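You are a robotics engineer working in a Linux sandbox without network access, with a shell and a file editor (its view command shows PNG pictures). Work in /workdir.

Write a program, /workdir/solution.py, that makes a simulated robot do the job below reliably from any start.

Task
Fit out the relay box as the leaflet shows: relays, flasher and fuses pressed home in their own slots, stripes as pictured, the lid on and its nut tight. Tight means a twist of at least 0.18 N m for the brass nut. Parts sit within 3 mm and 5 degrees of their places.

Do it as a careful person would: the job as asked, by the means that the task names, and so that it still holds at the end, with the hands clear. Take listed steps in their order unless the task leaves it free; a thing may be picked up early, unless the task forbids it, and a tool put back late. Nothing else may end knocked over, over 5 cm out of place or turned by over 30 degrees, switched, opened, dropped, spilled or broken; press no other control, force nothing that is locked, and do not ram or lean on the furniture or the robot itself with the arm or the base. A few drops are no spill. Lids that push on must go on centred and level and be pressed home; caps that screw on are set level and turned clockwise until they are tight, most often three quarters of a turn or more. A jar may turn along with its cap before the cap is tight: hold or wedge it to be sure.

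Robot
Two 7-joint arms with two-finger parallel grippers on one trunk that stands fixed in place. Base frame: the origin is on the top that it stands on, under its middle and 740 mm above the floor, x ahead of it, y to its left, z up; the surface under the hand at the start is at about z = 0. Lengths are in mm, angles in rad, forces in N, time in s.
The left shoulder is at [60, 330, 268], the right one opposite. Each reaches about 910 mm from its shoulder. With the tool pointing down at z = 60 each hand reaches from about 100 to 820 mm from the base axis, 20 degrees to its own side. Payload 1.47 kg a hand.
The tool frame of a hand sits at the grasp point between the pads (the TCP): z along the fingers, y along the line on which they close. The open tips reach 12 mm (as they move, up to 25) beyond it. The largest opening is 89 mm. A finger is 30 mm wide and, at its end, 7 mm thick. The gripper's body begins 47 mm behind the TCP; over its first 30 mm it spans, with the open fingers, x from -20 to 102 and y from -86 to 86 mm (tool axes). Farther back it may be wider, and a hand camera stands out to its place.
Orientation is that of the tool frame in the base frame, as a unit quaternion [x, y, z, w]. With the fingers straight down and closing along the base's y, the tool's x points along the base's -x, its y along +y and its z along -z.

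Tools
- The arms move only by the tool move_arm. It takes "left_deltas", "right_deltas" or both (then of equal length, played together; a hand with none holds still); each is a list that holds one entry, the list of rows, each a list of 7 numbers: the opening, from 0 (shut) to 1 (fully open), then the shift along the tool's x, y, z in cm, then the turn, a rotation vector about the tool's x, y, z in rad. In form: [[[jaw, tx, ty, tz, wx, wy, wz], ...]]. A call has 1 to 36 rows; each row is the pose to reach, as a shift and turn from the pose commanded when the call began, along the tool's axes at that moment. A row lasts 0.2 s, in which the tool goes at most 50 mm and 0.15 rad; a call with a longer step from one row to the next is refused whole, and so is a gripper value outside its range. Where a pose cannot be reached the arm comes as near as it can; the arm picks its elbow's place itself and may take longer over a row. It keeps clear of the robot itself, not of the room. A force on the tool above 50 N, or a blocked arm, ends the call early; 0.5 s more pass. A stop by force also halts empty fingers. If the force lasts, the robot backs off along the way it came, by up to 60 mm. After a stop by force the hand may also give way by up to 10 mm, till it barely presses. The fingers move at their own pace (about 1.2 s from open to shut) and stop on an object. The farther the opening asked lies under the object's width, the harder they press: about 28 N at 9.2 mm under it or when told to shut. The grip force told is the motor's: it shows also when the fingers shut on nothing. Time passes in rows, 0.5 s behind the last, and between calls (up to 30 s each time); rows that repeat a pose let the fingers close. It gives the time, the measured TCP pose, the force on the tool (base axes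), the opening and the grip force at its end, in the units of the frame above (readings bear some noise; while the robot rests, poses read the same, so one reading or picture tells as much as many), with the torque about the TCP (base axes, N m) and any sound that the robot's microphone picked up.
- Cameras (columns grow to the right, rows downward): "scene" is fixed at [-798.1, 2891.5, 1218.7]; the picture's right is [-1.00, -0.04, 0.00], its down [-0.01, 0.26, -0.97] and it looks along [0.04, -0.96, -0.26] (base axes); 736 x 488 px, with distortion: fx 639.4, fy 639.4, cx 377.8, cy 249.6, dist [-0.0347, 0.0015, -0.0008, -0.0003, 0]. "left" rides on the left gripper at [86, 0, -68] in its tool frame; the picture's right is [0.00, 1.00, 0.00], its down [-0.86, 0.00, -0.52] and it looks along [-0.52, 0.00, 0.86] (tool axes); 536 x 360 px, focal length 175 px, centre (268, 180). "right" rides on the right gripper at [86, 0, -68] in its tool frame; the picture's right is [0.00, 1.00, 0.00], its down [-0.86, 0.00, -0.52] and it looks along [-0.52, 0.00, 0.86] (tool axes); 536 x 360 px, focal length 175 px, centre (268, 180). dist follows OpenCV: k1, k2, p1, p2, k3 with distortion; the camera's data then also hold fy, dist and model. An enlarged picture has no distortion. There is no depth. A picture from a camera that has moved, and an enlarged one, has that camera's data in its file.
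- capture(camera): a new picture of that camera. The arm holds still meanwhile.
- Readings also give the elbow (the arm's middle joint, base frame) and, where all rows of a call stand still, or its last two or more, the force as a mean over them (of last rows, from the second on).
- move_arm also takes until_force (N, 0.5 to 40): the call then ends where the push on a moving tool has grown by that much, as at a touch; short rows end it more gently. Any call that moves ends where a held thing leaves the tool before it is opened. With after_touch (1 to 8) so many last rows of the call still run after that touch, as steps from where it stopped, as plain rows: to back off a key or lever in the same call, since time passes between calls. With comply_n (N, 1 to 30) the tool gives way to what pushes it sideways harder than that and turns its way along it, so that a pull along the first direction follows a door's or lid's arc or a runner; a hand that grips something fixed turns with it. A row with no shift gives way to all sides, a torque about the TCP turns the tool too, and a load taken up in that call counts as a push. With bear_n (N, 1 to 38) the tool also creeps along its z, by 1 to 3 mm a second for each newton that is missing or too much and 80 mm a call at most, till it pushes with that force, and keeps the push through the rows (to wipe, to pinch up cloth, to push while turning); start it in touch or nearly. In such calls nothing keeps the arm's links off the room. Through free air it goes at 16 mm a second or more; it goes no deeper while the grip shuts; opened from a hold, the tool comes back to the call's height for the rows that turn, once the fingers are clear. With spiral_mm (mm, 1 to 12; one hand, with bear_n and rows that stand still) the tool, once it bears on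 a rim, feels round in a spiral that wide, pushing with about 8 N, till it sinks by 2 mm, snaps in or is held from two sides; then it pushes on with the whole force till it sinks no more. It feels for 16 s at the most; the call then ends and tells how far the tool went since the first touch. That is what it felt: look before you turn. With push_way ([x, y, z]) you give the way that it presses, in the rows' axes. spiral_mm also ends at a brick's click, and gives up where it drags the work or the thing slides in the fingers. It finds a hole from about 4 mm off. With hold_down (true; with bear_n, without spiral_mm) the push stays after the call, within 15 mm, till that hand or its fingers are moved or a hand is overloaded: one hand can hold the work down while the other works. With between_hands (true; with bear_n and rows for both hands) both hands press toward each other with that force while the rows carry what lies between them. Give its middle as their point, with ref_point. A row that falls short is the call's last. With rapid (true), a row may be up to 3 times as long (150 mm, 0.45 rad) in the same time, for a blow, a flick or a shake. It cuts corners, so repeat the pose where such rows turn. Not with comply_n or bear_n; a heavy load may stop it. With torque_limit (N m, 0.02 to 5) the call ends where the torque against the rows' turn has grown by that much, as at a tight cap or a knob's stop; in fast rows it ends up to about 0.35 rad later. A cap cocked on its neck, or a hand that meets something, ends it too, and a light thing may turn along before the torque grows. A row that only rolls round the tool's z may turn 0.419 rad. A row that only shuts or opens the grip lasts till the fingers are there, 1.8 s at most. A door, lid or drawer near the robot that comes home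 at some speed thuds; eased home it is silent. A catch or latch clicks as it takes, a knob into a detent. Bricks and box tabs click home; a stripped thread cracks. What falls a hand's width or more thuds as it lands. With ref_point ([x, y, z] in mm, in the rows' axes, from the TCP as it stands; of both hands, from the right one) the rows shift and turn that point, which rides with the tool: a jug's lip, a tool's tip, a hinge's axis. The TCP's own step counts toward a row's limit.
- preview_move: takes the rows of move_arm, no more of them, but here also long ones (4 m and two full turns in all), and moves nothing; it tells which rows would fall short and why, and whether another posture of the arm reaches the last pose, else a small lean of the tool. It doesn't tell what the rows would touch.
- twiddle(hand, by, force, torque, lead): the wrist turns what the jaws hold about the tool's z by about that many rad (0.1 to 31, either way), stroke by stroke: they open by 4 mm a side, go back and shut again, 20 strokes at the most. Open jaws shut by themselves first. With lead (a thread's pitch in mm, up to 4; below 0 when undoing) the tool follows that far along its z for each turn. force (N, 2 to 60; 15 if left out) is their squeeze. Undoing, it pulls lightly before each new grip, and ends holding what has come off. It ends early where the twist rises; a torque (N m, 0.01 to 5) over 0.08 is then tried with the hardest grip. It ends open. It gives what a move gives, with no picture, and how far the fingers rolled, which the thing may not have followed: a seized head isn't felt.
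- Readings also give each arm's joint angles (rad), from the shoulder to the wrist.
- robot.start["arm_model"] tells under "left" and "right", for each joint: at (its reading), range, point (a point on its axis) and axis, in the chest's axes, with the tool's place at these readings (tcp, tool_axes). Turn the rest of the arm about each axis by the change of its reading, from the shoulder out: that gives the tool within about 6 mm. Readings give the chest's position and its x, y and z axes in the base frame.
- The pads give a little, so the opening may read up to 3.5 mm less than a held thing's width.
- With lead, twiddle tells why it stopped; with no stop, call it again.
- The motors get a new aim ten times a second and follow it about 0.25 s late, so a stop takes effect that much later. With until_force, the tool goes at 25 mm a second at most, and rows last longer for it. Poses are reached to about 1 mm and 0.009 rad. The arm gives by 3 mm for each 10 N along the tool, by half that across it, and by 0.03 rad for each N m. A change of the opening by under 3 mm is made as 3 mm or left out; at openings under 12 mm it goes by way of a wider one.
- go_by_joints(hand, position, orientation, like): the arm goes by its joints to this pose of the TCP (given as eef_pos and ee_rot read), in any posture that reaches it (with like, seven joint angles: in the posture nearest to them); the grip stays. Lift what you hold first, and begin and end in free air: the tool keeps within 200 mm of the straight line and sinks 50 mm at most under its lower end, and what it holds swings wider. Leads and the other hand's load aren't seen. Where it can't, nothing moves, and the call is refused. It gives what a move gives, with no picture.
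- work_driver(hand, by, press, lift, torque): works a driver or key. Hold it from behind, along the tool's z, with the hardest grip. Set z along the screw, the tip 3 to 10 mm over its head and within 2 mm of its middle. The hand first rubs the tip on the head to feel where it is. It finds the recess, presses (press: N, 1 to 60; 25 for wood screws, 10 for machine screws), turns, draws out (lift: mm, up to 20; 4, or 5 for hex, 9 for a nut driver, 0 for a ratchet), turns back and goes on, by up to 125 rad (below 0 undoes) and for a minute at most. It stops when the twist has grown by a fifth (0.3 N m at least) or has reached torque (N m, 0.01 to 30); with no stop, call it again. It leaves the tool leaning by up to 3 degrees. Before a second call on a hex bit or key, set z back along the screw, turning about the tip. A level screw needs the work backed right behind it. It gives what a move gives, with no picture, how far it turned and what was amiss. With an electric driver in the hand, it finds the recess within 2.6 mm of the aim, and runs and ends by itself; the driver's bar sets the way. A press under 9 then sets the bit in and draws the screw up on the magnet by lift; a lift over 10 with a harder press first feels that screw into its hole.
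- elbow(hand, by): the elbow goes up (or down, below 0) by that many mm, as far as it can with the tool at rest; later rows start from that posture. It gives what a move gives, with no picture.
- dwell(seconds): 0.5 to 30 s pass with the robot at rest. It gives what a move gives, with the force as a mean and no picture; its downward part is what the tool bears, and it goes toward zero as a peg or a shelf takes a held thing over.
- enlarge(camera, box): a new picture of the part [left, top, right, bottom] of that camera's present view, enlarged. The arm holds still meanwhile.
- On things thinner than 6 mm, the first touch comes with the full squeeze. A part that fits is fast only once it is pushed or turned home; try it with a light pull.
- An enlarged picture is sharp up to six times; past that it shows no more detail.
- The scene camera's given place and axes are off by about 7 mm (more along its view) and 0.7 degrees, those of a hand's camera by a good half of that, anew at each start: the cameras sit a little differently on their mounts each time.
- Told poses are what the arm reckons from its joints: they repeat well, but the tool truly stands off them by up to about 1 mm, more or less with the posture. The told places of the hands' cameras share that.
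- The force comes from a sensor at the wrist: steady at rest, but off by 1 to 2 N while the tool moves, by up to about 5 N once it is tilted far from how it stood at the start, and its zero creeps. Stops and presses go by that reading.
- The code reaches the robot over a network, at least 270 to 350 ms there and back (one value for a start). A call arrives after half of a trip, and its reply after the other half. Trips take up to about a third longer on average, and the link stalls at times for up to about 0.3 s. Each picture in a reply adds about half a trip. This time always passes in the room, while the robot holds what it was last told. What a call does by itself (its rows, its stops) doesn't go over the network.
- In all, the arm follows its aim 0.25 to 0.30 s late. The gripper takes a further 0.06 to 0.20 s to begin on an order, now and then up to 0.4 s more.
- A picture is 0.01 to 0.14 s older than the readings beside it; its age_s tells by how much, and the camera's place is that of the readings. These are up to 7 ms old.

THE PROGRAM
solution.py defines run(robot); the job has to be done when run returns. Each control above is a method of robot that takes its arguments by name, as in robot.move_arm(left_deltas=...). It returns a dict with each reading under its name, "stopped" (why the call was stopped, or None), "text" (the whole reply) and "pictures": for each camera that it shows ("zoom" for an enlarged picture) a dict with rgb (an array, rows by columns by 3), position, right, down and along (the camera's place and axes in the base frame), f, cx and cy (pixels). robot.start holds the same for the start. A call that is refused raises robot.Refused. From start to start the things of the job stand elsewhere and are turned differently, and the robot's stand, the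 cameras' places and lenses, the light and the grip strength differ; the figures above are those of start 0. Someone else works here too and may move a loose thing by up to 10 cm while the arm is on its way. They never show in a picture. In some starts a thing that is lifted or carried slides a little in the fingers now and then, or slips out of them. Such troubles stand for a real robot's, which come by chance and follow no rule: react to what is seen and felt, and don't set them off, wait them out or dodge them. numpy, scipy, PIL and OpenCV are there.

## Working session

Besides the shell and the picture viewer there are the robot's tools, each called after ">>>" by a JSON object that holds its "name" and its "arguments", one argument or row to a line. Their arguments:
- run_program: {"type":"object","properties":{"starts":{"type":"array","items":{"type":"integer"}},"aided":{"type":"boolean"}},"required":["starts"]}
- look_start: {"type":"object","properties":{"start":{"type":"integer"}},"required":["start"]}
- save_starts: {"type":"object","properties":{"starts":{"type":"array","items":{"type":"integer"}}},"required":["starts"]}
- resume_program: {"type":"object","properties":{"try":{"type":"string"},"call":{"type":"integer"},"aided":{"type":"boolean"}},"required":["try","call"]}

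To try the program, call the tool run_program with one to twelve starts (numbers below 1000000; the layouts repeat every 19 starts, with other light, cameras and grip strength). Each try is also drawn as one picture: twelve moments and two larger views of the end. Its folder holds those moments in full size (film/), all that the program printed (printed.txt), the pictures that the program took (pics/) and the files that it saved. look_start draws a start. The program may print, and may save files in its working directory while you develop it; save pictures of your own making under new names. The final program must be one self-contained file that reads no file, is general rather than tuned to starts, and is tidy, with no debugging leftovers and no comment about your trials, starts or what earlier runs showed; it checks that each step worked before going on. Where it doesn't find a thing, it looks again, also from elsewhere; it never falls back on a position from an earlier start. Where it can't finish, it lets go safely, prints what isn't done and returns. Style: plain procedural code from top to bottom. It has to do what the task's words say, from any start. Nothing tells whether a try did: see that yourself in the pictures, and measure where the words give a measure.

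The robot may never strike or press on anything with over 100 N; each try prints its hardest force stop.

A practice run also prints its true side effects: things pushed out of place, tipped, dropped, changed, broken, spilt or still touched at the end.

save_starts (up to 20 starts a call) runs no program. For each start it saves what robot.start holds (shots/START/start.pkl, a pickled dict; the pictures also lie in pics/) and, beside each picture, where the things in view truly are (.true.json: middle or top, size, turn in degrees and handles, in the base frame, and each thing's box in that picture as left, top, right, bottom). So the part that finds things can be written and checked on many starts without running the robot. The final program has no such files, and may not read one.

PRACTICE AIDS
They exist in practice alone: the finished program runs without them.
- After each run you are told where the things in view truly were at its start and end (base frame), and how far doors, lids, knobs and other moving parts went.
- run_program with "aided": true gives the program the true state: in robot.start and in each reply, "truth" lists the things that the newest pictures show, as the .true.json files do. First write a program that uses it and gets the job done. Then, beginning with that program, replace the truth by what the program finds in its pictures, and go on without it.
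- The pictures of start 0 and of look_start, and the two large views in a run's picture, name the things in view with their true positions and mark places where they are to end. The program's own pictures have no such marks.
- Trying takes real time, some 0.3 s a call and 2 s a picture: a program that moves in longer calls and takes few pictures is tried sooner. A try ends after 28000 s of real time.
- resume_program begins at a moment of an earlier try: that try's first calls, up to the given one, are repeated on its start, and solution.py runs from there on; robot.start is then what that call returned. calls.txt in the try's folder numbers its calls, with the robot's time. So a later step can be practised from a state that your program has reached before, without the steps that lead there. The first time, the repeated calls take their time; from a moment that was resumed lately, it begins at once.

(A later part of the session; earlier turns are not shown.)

View /workdir/v/a.png

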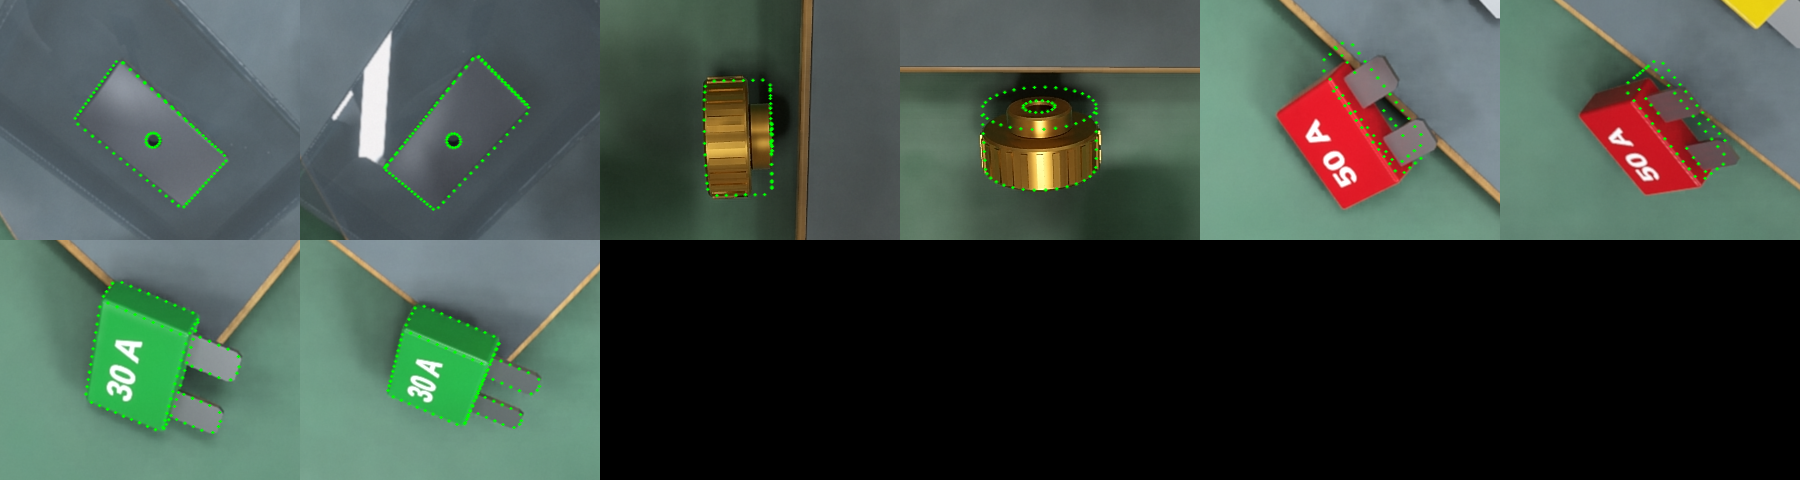

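```bash
cd /workdir && ls -la . dev runs && cat dev/p1_head.py dev/p2_models.py
```

```text
.:
total 56
drwxr-xr-x  8 agent agent 4096 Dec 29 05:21 .
drwxr-xr-x 22 root  root  4096 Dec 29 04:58 ..
drwxr-xr-x  2 agent agent 4096 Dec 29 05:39 dev
-rw-r--r--  1 agent agent  933 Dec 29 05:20 leaf.py
-rw-r--r--  1 agent agent  326 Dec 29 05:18 mont.py
drwxr-xr-x  2 agent agent 4096 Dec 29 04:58 pics
drwxr-xr-x  9 agent agent 4096 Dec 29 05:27 runs
drwxr-xr-x 40 agent agent 4096 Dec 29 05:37 shots
-rw-r--r--  1 agent agent 7830 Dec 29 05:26 solution.py
drwxr-xr-x  3 agent agent 4096 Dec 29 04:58 start0
-rw-r--r--  1 agent agent  694 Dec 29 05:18 tab.py
drwxr-xr-x  2 agent agent 4096 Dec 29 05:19 v

dev:
total 88
drwxr-xr-x 2 agent agent  4096 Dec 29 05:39 .
drwxr-xr-x 8 agent agent  4096 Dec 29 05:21 ..
-rw-r--r-- 1 agent agent  4822 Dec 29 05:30 deckfit.py
-rw-r--r-- 1 agent agent  1858 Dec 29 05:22 e1.py
-rw-r--r-- 1 agent agent  2039 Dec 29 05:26 e2.py
-rw-r--r-- 1 agent agent  1724 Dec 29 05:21 kin.py
-rw-r--r-- 1 agent agent  2729 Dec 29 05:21 lib0.py
-rw-r--r-- 1 agent agent  5791 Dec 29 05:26 lib1.py
-rw-r--r-- 1 agent agent  1422 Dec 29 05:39 off.py
-rw-r--r-- 1 agent agent  1519 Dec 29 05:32 p1_head.py
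-rw-r--r-- 1 agent agent  8824 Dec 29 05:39 p2_models.py
-rw-r--r-- 1 agent agent 10645 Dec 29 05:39 p3_fit.py
-rw-r--r-- 1 agent agent  4648 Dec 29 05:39 p4_find.py
-rw-r--r-- 1 agent agent  1096 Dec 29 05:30 rect.py
-rw-r--r-- 1 agent agent   799 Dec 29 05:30 sheet.py

runs:
total 36
drwxr-xr-x 9 agent agent 4096 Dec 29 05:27 .
drwxr-xr-x 8 agent agent 4096 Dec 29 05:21 ..
drwxr-xr-x 3 agent agent 4096 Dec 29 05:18 002_start1
drwxr-xr-x 4 agent agent 4096 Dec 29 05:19 003_start0
drwxr-xr-x 4 agent agent 4096 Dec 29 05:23 004_start0
drwxr-xr-x 4 agent agent 4096 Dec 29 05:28 005_start1
drwxr-xr-x 4 agent agent 4096 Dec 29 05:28 005_start10
drwxr-xr-x 4 agent agent 4096 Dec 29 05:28 005_start12
drwxr-xr-x 4 agent agent 4096 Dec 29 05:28 005_start9
"""Fits out the relay box: relays, flasher, fuses, lid and nut, in the leaflet's order.

Lengths are in mm.  Poses are 4 x 4 matrices in the base frame.  Each hand camera is first
calibrated on the box's deck; parts are then measured by fitting their edges in the pictures.
"""
import cv2
import numpy as np
from numpy.linalg import inv, norm
from scipy.optimize import least_squares
from scipy.spatial.transform import Rotation

HANDS = ("left", "right")
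S = {}


class Trouble(Exception):
    """A step did not work out."""


# ---------------------------------------------------------------- poses

def pose(R=np.eye(3), p=(0, 0, 0)):
    T = np.eye(4)
    T[:3, :3], T[:3, 3] = R, p
    return T


def shift(x=0.0, y=0.0, z=0.0):
    return pose(p=(x, y, z))


def spin(w):
    return cv2.Rodrigues(np.array(w, float))[0]


def turn(axis, degrees):
    return pose(spin(np.eye(3)["xyz".index(axis)] * np.radians(degrees)))


def rotvec(T):
    return Rotation.from_matrix(T[:3, :3]).as_rotvec()


def small(v):
    """The pose of a shift and a rotation vector."""
    return pose(spin(v[3:6]), v[:3])


def apply(T, points):
    return np.asarray(points, float) @ T[:3, :3].T + T[:3, 3]


def unit(v):
    return v / np.maximum(norm(v, axis=-1, keepdims=True), 1e-9)


def heading(T):
    return np.degrees(np.arctan2(T[1, 0], T[0, 0]))


def down(p, yaw=0.0, pitch=0.0):
    """Tool pointing down at p; at yaw 0 its camera is on the robot's side."""
    return shift(*p) @ turn("z", yaw) @ turn("y", 180 + pitch)


# ---------------------------------------------------------------- shapes
# An edge sample is a row: point, direction, the normals of its two faces, the way to its
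# brighter side (if known), its weight and whether it lies on a smoothly curved face.
# A block is a pair of a pose and half sizes.

def edge(a, b, n1, n2, brighter=(0, 0, 0), weight=1.0, smooth=0, spacing=2.5):
    a, b = np.array(a, float), np.array(b, float)
    length = norm(b - a)
    count = int(np.clip(round(length / spacing), 1, 16))
    span = max(0.3, 1 - 1.6 / length)
    return [[*((a + b) / 2 + (b - a) * span * ((k + 0.5) / count - 0.5)), *unit(b - a),
             *n1, *n2, *brighter, weight, smooth] for k in range(count)]


def sides(outline):
    """Ends and outward normal of each side of an anticlockwise outline."""
    corners = np.c_[outline, np.zeros(len(outline))]
    return [(a, b, unit(np.cross(b - a, (0, 0, 1))))
            for a, b in zip(corners, np.roll(corners, -1, 0))]


def prism(outline, low, high, smooth=0, bevel=0.0):
    up, rows, walls = np.array([0.0, 0, 1]), [], sides(outline)
    for (a, b, n), (_, _, before) in zip(walls, walls[-1:] + walls):
        for z, cap in ((low, -up), (high, up)):
            offset = z * up - bevel * (n + cap)
            rows += edge(a + offset, b + offset, n, cap)
        a = a - bevel * unit(n + before) * (1 if smooth else 1.4)
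        rows += edge(a + low * up, a + high * up, n, before, smooth=smooth)
    return rows


def mark(outline, z, shade, weight=1.0, face=1):
    """A flat mark; shade is 1 if it is brighter than its ground, -1 if darker, 0 if either."""
    up = np.array([0.0, 0, 1])
    return [row for a, b, n in sides(outline)
            for row in edge(a + z * up, b + z * up, face * up, face * up, -shade * n, weight)]


def oblong(x, y, length, width):
    return np.array([(-1, -1), (1, -1), (1, 1), (-1, 1)]) * (length / 2, width / 2) + (x, y)


def circle(radius, count=32):
    angles = np.arange(count) * 2 * np.pi / count
    return radius * np.c_[np.cos(angles), np.sin(angles)]


def moved(T, rows):
    rows = np.array(rows, float)
    rows[:, :15] = (rows[:, :15].reshape(-1, 3) @ T[:3, :3].T).reshape(-1, 15)
    rows[:, :3] += T[:3, 3]
    return list(rows)


def block(x, y, z):
    """A block from its ranges along the three axes."""
    ranges = np.sort(np.array([x, y, z], float), axis=1)
    return shift(*ranges.mean(1)), (ranges[:, 1] - ranges[:, 0]) / 2


def placed(T, blocks):
    return [(T @ B, half) for B, half in blocks]


# The box's frame: origin on the deck at the stud, x toward the relays.
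DECK_HEIGHT, STUD_LENGTH, BOARD_HEIGHT = 58.0, 68.0, 12.0
RELAY_SEATS = [shift(29, 46 * (1.5 - k)) for k in range(4)]
FUSE_SEATS = [shift(-22, 29 * (2.5 - k)) for k in range(6)]
RELAY_PINS = [(8.5, 0, 1), (0, 8.5, 0), (0, -8.5, 0), (-8.5, 0, 0)]
FLASHER_PINS = [(8, 0, 1), (-3, 8, 0), (-3, -8, 0)]


def deck_shape():
    marks = []
    for seat in FUSE_SEATS:
        x, y = seat[:2, 3]
        marks += [(oblong(x, y, 27.1, 3.9), -1), (oblong(x - 25, y, 11.2, 24.2), 1)]
    for seat, pins in zip(RELAY_SEATS, [RELAY_PINS] * 3 + [FLASHER_PINS]):
        x, y = seat[:2, 3]
        marks.append((oblong(x + 19, y, 4.2, 22.2), 1) if pins is RELAY_PINS
                     else (oblong(x + 19, y, 4.2, 12), -1))
        marks += [(oblong(x + dx, y + dy, *((3.9, 9.1) if across else (9.1, 3.9))), -1)
                  for dx, dy, across in pins]
    rows = mark(oblong(0, 0, 108, 188), 0, 1, 0.5)
    drawing = np.zeros((4 * 106, 4 * 182), "f4")
    for corners, shade in marks:
        rows += mark(corners, 0, shade, 1 if shade > 0 else 0.6)
        corners = (corners[:, ::-1] + (91, 53)) * 4
        cv2.fillConvexPoly(drawing, corners.round().astype(int), 0.4 if shade > 0 else -1)
    return {"edges": np.array(rows), "solid": [block((-3, 3), (-3, 3), (0, STUD_LENGTH))],
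            "drawing": drawing}


def blade(width, length):
    """A flat blade that hangs from the origin, in the x-z plane."""
    w = width / 2
    outline = [(-w, 0), (-w, 1.8 - length), (1.5 - w, -length), (w - 1.5, -length),
               (w, 1.8 - length), (w, 0)]
    rows = [row for a, b, n in sides(outline)[:-1]
            for row in edge(a, b, (0, 0, 1), (0, 0, -1))]
    return moved(turn("x", 90), rows)


def round_solid(radius, height):
    B, half = block((-0.92 * radius, 0.92 * radius), (-0.38 * radius, 0.38 * radius), (0, height))
    return [(turn("z", angle) @ B, half) for angle in (0, 45, 90, 135)]


# A part's frame has its origin in the middle of the face that it is seated on, and the box's
# axes once it is home.  Its rests are the ways in which it can lie, each with the turn about
# the vertical after which it looks the same; its twins are the turns that leave it unchanged.
UPRIGHT, INVERTED, LYING = np.eye(4), turn("x", 180), turn("x", 90)


def fuse_shape():
    rows = prism(oblong(0, 0, 29.2, 8.9), 0, 21.6, bevel=0.15)
    for x in (-8.4, 8.4):
        rows += moved(shift(x), blade(8.2, 12.7))
    body = block((-14.6, 14.6), (-4.45, 4.45), (0, 21.6))
    return {"edges": np.array(rows), "half": (14.6, 4.45), "height": 21.6, "pins": 12.7,
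            "solid": [body], "blocks": [body, block((-12.5, 12.5), (-0.5, 0.5), (-12.7, 0))],
            "rests": [(LYING, 360), (UPRIGHT, 180), (INVERTED, 180), (turn("y", 90), 360)],
            "twins": (0, 180)}


def plug_shape(rows, half, height, pins, solid, rolls):
    for x, y, across in pins:
        rows += moved(shift(x, y) @ turn("z", 90 * across), blade(6.3, 11))
    return {"edges": np.array(rows), "half": (half, half), "height": height, "pins": 11.0,
            "solid": solid, "blocks": solid + [block((-11.7, 9), (-9, 9), (-11, 0))],
            "rests": [(UPRIGHT, 360), (INVERTED, 360)]
            + [(LYING @ turn("z", roll), 360) for roll in rolls], "twins": (0,)}


def relay_shape():
    rows = prism(oblong(0, 0, 28, 28), 0, 26, bevel=0.3) + mark(oblong(10, 0, 4.2, 22.2), 26, 1, 2)
    return plug_shape(rows, 14, 26, RELAY_PINS, [block((-14, 14), (-14, 14), (0, 26))],
                      range(0, 360, 90))


def flasher_shape():
    rows = prism(circle(15), 0, 32, 1, 0.4) + mark(oblong(8.5, 0, 4.2, 12), 32, -1, 3)
    return dict(plug_shape(rows, 15, 32, FLASHER_PINS, round_solid(15, 32), range(0, 360, 45)),
                round=True)


def nut_shape():
    rows = prism(circle(13.3), 0, 15, 1, 0.2)
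    rows += mark(circle(3.7, 16), 15, 0) + mark(circle(3.7, 16), 0, 0, face=-1)
    solid = round_solid(13.3, 15)
    return {"edges": np.array(rows), "half": (13.3, 13.3), "height": 15.0, "pins": 0.0,
            "solid": solid, "blocks": solid, "round": True, "twins": (0,),
            "rests": [(UPRIGHT, 1), (turn("x", 30), 360), (turn("x", 60), 360), (LYING, 180)]}


def lid_shape():
    """The lid is told by its handle; the clear cover hangs 52 mm below that."""
    rows = prism(oblong(0, 0, 40, 80), 0, 10, bevel=0.4) + mark(circle(4, 16), 10, 0, 2)
    handle = block((-20, 20), (-40, 40), (0, 10))
    return {"edges": np.array(rows), "half": (20, 40), "height": 10.0, "pins": 52.0,
            "solid": [handle], "blocks": [handle, block((-59, 59), (-99, 99), (-52, 0))],
            "rests": [(UPRIGHT, 180)], "twins": (0, 180)}


DECK, FUSE, RELAY, FLASHER = deck_shape(), fuse_shape(), relay_shape(), flasher_shape()
NUT, LID = nut_shape(), lid_shape()

# What the box stands on and is made of, in its own frame.
BOARD = block((-170, 100), (-370, 370), (-58, -46))
RACKS = [block((-135, -85), (130, 350), (-46, -28)), block((-10, 40), (132, 350), (-46, -28))]
HOUSING = [block((-68, 68), (-115, 115), (-46, -36)), block((-59, 59), (-99, 99), (-36, -6)),
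           block((-8, 8), (-115, 115), (-36, -14)), block((-54, 54), (-94, 94), (-6, 0))]
TABLE = block((-2000, 2000), (-2000, 2000), (-100, 0))

# Each kind of part: its shape and its paint, as hue, hue tolerance, least and most
# saturation, and least and most brightness (the deck's is 1).
KINDS = {"black relay": (RELAY, (0, 999, -1, 0.6, -1, 0.38)),
         "purple relay": (RELAY, (321, 20, 0.2, 2, 0.3, 2)),
         "flasher": (FLASHER, (0, 999, -1, 0.13, 0.9, 2)),
         "green fuse": (FUSE, (130, 18, 0.38, 2, 0.45, 2)),
         "orange fuse": (FUSE, (21, 9, 0.45, 2, 0.6, 2)),
         "yellow fuse": (FUSE, (56, 10, 0.3, 2, 0.6, 2)),
         "blue fuse": (FUSE, (222, 14, 0.45, 2, 0.62, 2)),
         "red fuse": (FUSE, (-2, 11, 0.45, 2, 0.55, 2)),
         "lid": (LID, (0, 999, -1, 0.1, 0.25, 0.62)),
         "nut": (NUT, (40, 10, 0.55, 2, 0.25, 1.2))}

# The leaflet's steps, with the seats counted from its left.
PLUGS = [*zip(["black relay", "black relay", "purple relay", "flasher"], RELAY_SEATS),
         *zip(["green fuse", "orange fuse", "yellow fuse", "blue fuse", "yellow fuse", "red fuse"],
              FUSE_SEATS)]
```

```bash
cd /workdir && cat dev/p3_fit.py dev/p4_find.py
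```

```text
# ---------------------------------------------------------------- fitting shapes to pictures

def make_view(picture, hand):
    axes = np.array([picture["right"], picture["down"], picture["along"]]).T
    rgb = np.ascontiguousarray(picture["rgb"])
    tone = cv2.GaussianBlur(255 * (rgb.astype("f4") / 255) ** 0.7, (0, 0), 0.8)
    return {"hand": hand, "rgb": rgb, "tone": tone, "f": picture["f"], "hide": [],
            "centre": np.array([picture["cx"], picture["cy"]]) - 0.5,
            "told": pose(Rotation.from_matrix(axes).as_matrix(), picture["position"])}


def camera(view):
    return view["told"] @ S["mount_error"][view["hand"]]


def project(view, M, points):
    """Pixels of points whose frame has the pose M in the camera's."""
    c = apply(M, points)
    return c[..., :2] / np.maximum(c[..., 2:], 1) * view["f"] + view["centre"]


def sample(image, pixels):
    flat = pixels.astype("f4").reshape(len(pixels), -1, 2)
    values = cv2.remap(image, flat, None, cv2.INTER_LINEAR, borderMode=cv2.BORDER_REPLICATE)
    return values.reshape(pixels.shape[:-1] + image.shape[2:])


def in_picture(view, pixels, border=3):
    return ((pixels > border) & (pixels < np.array(view["rgb"].shape[1::-1]) - border)).all(-1)


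def hidden(points, eye, blocks, grow=0.0):
    """Which points have one of the blocks between them and the eye."""
    result = np.zeros(len(points), bool)
    for B, half in blocks:
        start = (points - B[:3, 3]) @ B[:3, :3]
        way = (eye - points) @ B[:3, :3] + 1e-9
        a, b = (-half - grow - start) / way, (half + grow - start) / way
        result |= np.minimum(a, b).max(1).clip(0) < np.maximum(a, b).min(1).clip(max=1)
    return result


def outline(view, shape, T, eye=None):
    """The shape's edge samples that the view shows: points, pixels, normals, signs, weights."""
    M = inv(camera(view) if eye is None else eye) @ T
    eye, rows = inv(M)[:3, 3], shape["edges"]
    ray = unit(eye - rows[:, :3])
    first, second = (rows[:, 6:9] * ray).sum(1), (rows[:, 9:12] * ray).sum(1)
    both = (first > 0) & (second > 0)
    weight = rows[:, 15] * np.where(both & (np.abs(first - second) > 1e-6), 0.4, 1)
    keep = (np.maximum(first, second) > 0) & ~(both & (rows[:, 16] > 0))
    keep &= np.abs((rows[:, 3:6] * ray).sum(1)) < 0.93
    rows, weight = rows[keep], weight[keep]
    pixels = project(view, M, rows[:, :3])
    keep = in_picture(view, pixels) & ~hidden(rows[:, :3], eye, shape["solid"], -0.5)
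    keep &= ~hidden(apply(T, rows[:, :3]), apply(T, eye), view["hide"])
    rows, weight, pixels = rows[keep], weight[keep], pixels[keep]
    along = unit(project(view, M, rows[:, :3] + 0.1 * rows[:, 3:6]) - pixels)
    normals = along[:, ::-1] * (1, -1)
    bright = project(view, M, rows[:, :3] + 0.1 * rows[:, 12:15]) - pixels
    signs = np.sign((bright * normals).sum(1).round(9))
    return rows[:, :3], pixels, normals, signs, weight


def edge_offsets(view, pixels, normals, signs, reach):
    """How far along each normal the picture's edge lies (pixels), and how clear it is (0..1)."""
    steps = np.arange(-np.ceil(reach) - 1, np.ceil(reach) + 1.1, 0.5)
    line = pixels[:, None] + steps[:, None] * normals[:, None]
    along = (normals[:, ::-1] * (1, -1))[:, None]
    profile = sum(sample(view["tone"], line + k * along) for k in (-3, -1.5, 0, 1.5, 3)) / 5
    slope, steps = profile[:, 3:] - profile[:, :-3], steps[1:-2] + 0.25
    strength = norm(slope, axis=2) * (signs[:, None] * slope.sum(2) >= 0)
    left, mid, right = strength[:, :-2], strength[:, 1:-1], strength[:, 2:]
    peak = (mid >= left) & (mid > right)
    merit = peak * np.sqrt(mid) * np.exp(-0.7 * (steps[1:-1] / reach) ** 2)
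    at = np.arange(len(pixels)), merit.argmax(1)
    bend = np.minimum(left[at] - 2 * mid[at] + right[at], -1e-6)
    offsets = steps[1:-1][at[1]] + 0.25 * np.clip((left[at] - right[at]) / bend, -1, 1)
    return offsets, peak[at] * np.clip((mid[at] - 3) / 9, 0, 1)


def matches(view, shape, T, reach, eye=None):
    """Edge samples, with the pixels where the picture has them; reach is in mm."""
    points, pixels, normals, signs, weight = outline(view, shape, T, eye)
    scale = view["f"] / max(20, (inv(camera(view)) @ T)[2, 3])
    if not len(points):
        return points, pixels, normals, weight, weight, scale
    offsets, clear = edge_offsets(view, pixels, normals, signs, max(1.5, reach * scale))
    return points, pixels + offsets[:, None] * normals, normals, weight, clear, scale


def refine(views, shape, T, spread, reaches=(2.5, 2, 1.5, 1, 0.7, 0.5, 0.5), prior=None):
    """Fits the pose; spread tells how far it may be off (mm and degrees, in its own axes).

    Gives the pose and the share of its edges that the pictures bear out.
    """
    prior = T if prior is None else prior
    stiffness = 1 / (np.array(spread) * np.r_[1, 1, 1, np.radians([1, 1, 1])]) ** 2
    for reach in reaches:
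        found = [(view, matches(view, shape, T, reach)) for view in views]
        for _ in range(2):
            off = inv(prior) @ T
            H, g = np.diag(stiffness), -stiffness * np.r_[off[:3, 3], rotvec(off)]
            borne = total = 1e-9
            for view, (points, pixels, normals, weight, clear, scale) in found:
                M = inv(camera(view)) @ T
                c = apply(M, points)
                miss = ((pixels - project(view, M, points)) * normals).sum(1) / scale
                pull = np.c_[normals, -(normals * c[:, :2]).sum(1) / c[:, 2]]
                pull = (pull * (view["f"] / scale / c[:, 2:])) @ M[:3, :3]
                J = np.c_[pull, np.cross(points, pull)]
                w = weight * clear / (1 + (miss / max(0.4 * reach, 0.5 / scale)) ** 2) / 0.3
                H, g = H + (J.T * w) @ J, g + (J.T * w) @ miss
                borne += (weight * clear * np.exp(-(miss / max(0.5, 1.2 / scale)) ** 2)).sum()
                total += weight.sum()
            T = T @ small(np.linalg.solve(H, g))
    return T, borne / max(total, 15)


def edge_maps(view, slack):
    """For eight directions, how clear an edge there is within slack pixels of each pixel."""
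    slack = int(np.clip(round(slack), 1, 12))
    cache = view.setdefault("maps", {})
    if slack not in cache:
        tone = cv2.GaussianBlur(view["tone"], (0, 0), 0.5 + 0.15 * slack)
        gx, gy = (cv2.Sobel(tone, cv2.CV_32F, 1 - k, k) / 8 for k in (0, 1))
        xx, xy, yy = (gx * gx).sum(2), (gx * gy).sum(2), (gy * gy).sum(2)
        angle, size = 0.5 * np.arctan2(2 * xy, xx - yy), np.sqrt(xx + yy)
        size = np.clip((size - 1.5) / 4, 0, 1) * (size > 0.8 * cv2.dilate(size, np.ones((5, 5))))
        disc = cv2.getStructuringElement(cv2.MORPH_ELLIPSE, (2 * slack + 1,) * 2)
        maps = [cv2.dilate((size * np.cos(angle - k * np.pi / 8) ** 16).astype("f4"), disc)
                for k in range(8)]
        cache[slack] = np.array([cv2.GaussianBlur(m, (0, 0), 0.6 * slack) for m in maps])
    return cache[slack]


def sweep(views, shape, T, offsets, slack):
    """How well the shape's edges are borne out when it is shifted by each of the offsets."""
    borne, total = np.zeros(len(offsets)), 0
    for view in views:
        points, pixels, normals, _, weight = outline(view, shape, T)
        M, middle = inv(camera(view)), apply(T, (0, 0, shape.get("height", 0) / 2))
        maps = edge_maps(view, slack * view["f"] / max(20, apply(M, middle)[2]))
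        slide = project(view, M, middle + offsets) - project(view, M, middle)
        u, v = np.rint(pixels + slide[:, None]).astype(int).transpose(2, 0, 1)
        way = np.rint(np.arctan2(normals[:, 1], normals[:, 0]) * 8 / np.pi).astype(int) % 8
        borne += maps[way, v.clip(0, maps.shape[1] - 1), u.clip(0, maps.shape[2] - 1)] @ weight
        total += weight.sum()
    return borne / max(total, 15)


def grid(*axes):
    return np.array(np.meshgrid(*axes, indexing="ij"), float).reshape(len(axes), -1).T


def span(reach, step):
    return np.arange(-(reach // step), reach // step + 1) * step


def plan_view(view, T, xs, ys):
    """The picture laid onto the x-y plane of T (rows along x), and where it has pixels."""
    points = np.c_[grid(xs, ys), np.zeros(len(xs) * len(ys))].reshape(len(xs), len(ys), 3)
    pixels = project(view, inv(camera(view)) @ T, points)
    return sample(view["rgb"], pixels), in_picture(view, pixels, 1)


def match_deck(view, T, reach, step):
    """The deck's best match within reach of T, at T's heading and height."""
    rows, columns = 2 * int(53 / step) + 1, 2 * int(91 / step) + 1
    drawing = cv2.resize(DECK["drawing"], (columns, rows), interpolation=cv2.INTER_AREA)
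    n = int(reach / step)
    xs, ys = ((np.arange(size + 2 * n) - size // 2 - n) * step for size in (rows, columns))
    rgb, valid = plan_view(view, T, xs, ys)
    grey = rgb.astype("f4").mean(2)
    detail = (grey - cv2.GaussianBlur(grey, (0, 0), 6 / step)) * valid + 1e-3 * grey
    drawing = cv2.GaussianBlur(drawing - cv2.GaussianBlur(drawing, (0, 0), 6 / step), (0, 0), 0.7)
    _, score, _, (j, i) = cv2.minMaxLoc(cv2.matchTemplate(detail, drawing, cv2.TM_CCOEFF_NORMED))
    return T @ shift((i - n) * step, (j - n) * step), score


def calibrate(hand, views, box):
    """Finds how the hand's camera sits on its mount, and the box, from views of the deck."""
    sigma = np.r_[5, 5, 5, [0.01] * 3, 20, 20, 0.2, 0.1,
                  np.tile([0.4, 0.4, 0.4, 0.001, 0.001, 0.001], len(views))]
    found, whites = [], []
    for view in views:
        T = max((match_deck(view, shift(z=z) @ box, 20, 1.0) for z in span(12, 2)),
                key=lambda match: match[1])[0]
        T, score = refine([view], DECK, T, (9, 9, 9, 1, 1, 1), (1.5, 1.2, 1, 0.8, 0.5, 0.5))
        if score < 0.5:
            raise Trouble("the box's deck is not plain in the %s camera" % hand)
        found.append(matches(view, DECK, T, 0.5))
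        rgb, valid = plan_view(view, T, span(50, 2), span(90, 2))
        whites.append(np.median(rgb[valid], axis=0))
    S["white"][hand] = np.median(whites, axis=0)

    def residuals(x):
        T = box @ small([*x[6:9], 0, 0, x[9]])
        out = [x / sigma]
        for k, (view, (points, pixels, normals, weight, clear, _)) in enumerate(zip(views, found)):
            M = inv(view["told"] @ small(x[10 + 6 * k:16 + 6 * k]) @ small(x[:6])) @ T
            miss = ((project(view, M, points) - pixels) * normals).sum(1)
            out.append(weight * clear * miss)
        return np.concatenate(out)

    x = np.zeros(len(sigma))
    S["mount_error"][hand] = np.eye(4)
    x = least_squares(residuals, x, x_scale=sigma).x
    S["mount_error"][hand] = small(x[:6])
    return box @ small([*x[6:9], 0, 0, x[9]])


# ---------------------------------------------------------------- finding parts

def middle(shape, T):
    return apply(T, (0, 0, shape["height"] / 2))


def hsv_of(view):
    if "hsv" not in view:
        balanced = cv2.GaussianBlur(view["rgb"], (0, 0), 0.8) / S["white"][view["hand"]]
        view["hsv"] = cv2.cvtColor(balanced.astype("f4"), cv2.COLOR_RGB2HSV)
    return view["hsv"]


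def paint_match(hsv, kind):
    hue, tolerance, pale, vivid, dark, bright = KINDS[kind][1]
    h, s, v = np.moveaxis(hsv, -1, 0)
    margins = [(tolerance - np.abs((h - hue + 180) % 360 - 180)) / 6,
               (s - pale) / 0.1, (vivid - s) / 0.06, (v - dark) / 0.12, (bright - v) / 0.12]
    return np.clip(np.min(margins, axis=0) + 0.5, 0, 1).astype("f4")


def paint_map(view, kind):
    cache = view.setdefault("paint", {})
    if kind not in cache:
        cache[kind] = paint_match(hsv_of(view), kind)
    return cache[kind]


def sees(view, point, border=8):
    eye = camera(view)
    return (in_picture(view, project(view, inv(eye), point), border)
            and not hidden(point[None], eye[:3, 3], view["hide"])[0])


def paint_share(views, kind, T):
    """How much of the part's body shows its paint, in the view that shows it best."""
    shape, shares = KINDS[kind][0], [0.0]
    points = apply(T, grid(*[(-0.6, 0, 0.6)] * 3) * (*shape["half"], shape["height"] / 2)
                   + (0, 0, shape["height"] / 2))
    for view in views:
        pixels = project(view, inv(camera(view)), points)
        shown = in_picture(view, pixels) & ~hidden(points, camera(view)[:3, 3], view["hide"])
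        if shown.sum() > 8:
            shares.append(sample(paint_map(view, kind), pixels[shown]).mean())
    return max(shares)


def patches(view, kind, height):
    """Places where the view shows a patch of the kind's paint and of about its size."""
    scale = view["f"] / norm(camera(view)[:3, 3] - (*ground_point(view, height)[:2], height))
    radius = (20 if kind == "lid" else 10) * scale
    paint = paint_map(view, kind)
    inner, outer = (cv2.GaussianBlur(paint, (0, 0), k * radius) for k in (0.55, 2.2))
    merit = inner - outer
    size = 2 * int(radius) + 1
    rows, columns = np.nonzero((merit > 0.16) & (merit == cv2.dilate(merit, np.ones((size, size)))))
    return [(merit[i, j], ground_point(view, height, (j, i))) for i, j in zip(rows, columns)]


def ground_point(view, height, pixel=None):
    """Where the ray through a pixel (else through the picture's middle) meets a level plane."""
    pixel = np.array(view["rgb"].shape[1::-1]) / 2 if pixel is None else pixel
    eye = camera(view)
    ray = eye[:3, :3] @ np.r_[(pixel - view["centre"]) / view["f"], 1]
    return eye[:3, 3] + ray * (height - eye[2, 3]) / min(ray[2], -0.05)


def locate(views, kind, point, reach=12, depth=24):
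    """Searches round a point, first in the first view, for a part lying in any way."""
    shape, first = KINDS[kind][0], views[0]
    centred = shift(z=-shape["height"] / 2)
    offsets = grid(span(reach, 1.5), span(reach, 1.5), [0])
    paint = cv2.blur(paint_map(first, kind), (9, 9))
    painted = 0.7 + 0.3 * sample(paint, project(first, inv(camera(first)), point + offsets))
    rough = []
    for rest, period in shape["rests"]:
        best = []
        for yaw in range(0, period, 5 if shape is LID else 10):
            T = shift(*point) @ turn("z", yaw) @ rest @ centred
            scores = sweep([first], shape, T, offsets, 1.2) * painted
            best.append((scores.max(), shift(*offsets[scores.argmax()]) @ T))
        rough += sorted(best, key=lambda guess: -guess[0])[:3]
    rough.sort(key=lambda guess: -guess[0])
    leans = [np.eye(4)]
    if shape is FUSE and len(views) > 1:
        leans += [turn("z", way) @ turn("x", 22) @ turn("z", -way) for way in range(0, 360, 45)]
    guesses = []
    for _, T in rough[:8]:
        centre = middle(shape, T)
        ray = unit(centre - camera(first)[:3, 3])
        offsets = (span(depth * (len(views) > 1), 1.5)[:, None, None] * ray
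                   + grid((-1.5, 0, 1.5), (-1.5, 0, 1.5), [0])).reshape(-1, 3)
        for lean in leans:
            leant = shift(*centre) @ lean @ shift(*-centre) @ T
            scores = sweep(views, shape, leant, offsets, 1.2)
            guesses.append((scores.max(), shift(*offsets[scores.argmax()]) @ leant))
    guesses.sort(key=lambda guess: -guess[0])
    tilt = 10 if len(views) > 1 else 2
    fits = [refine(views, shape, T, (4, 4, 4, tilt, tilt, tilt)) for _, T in guesses[:6]]
    T, score = max(fits, key=lambda fit: fit[1])
    return {"kind": kind, "T": T, "score": score, "paint": paint_share(views, kind, T)}
```

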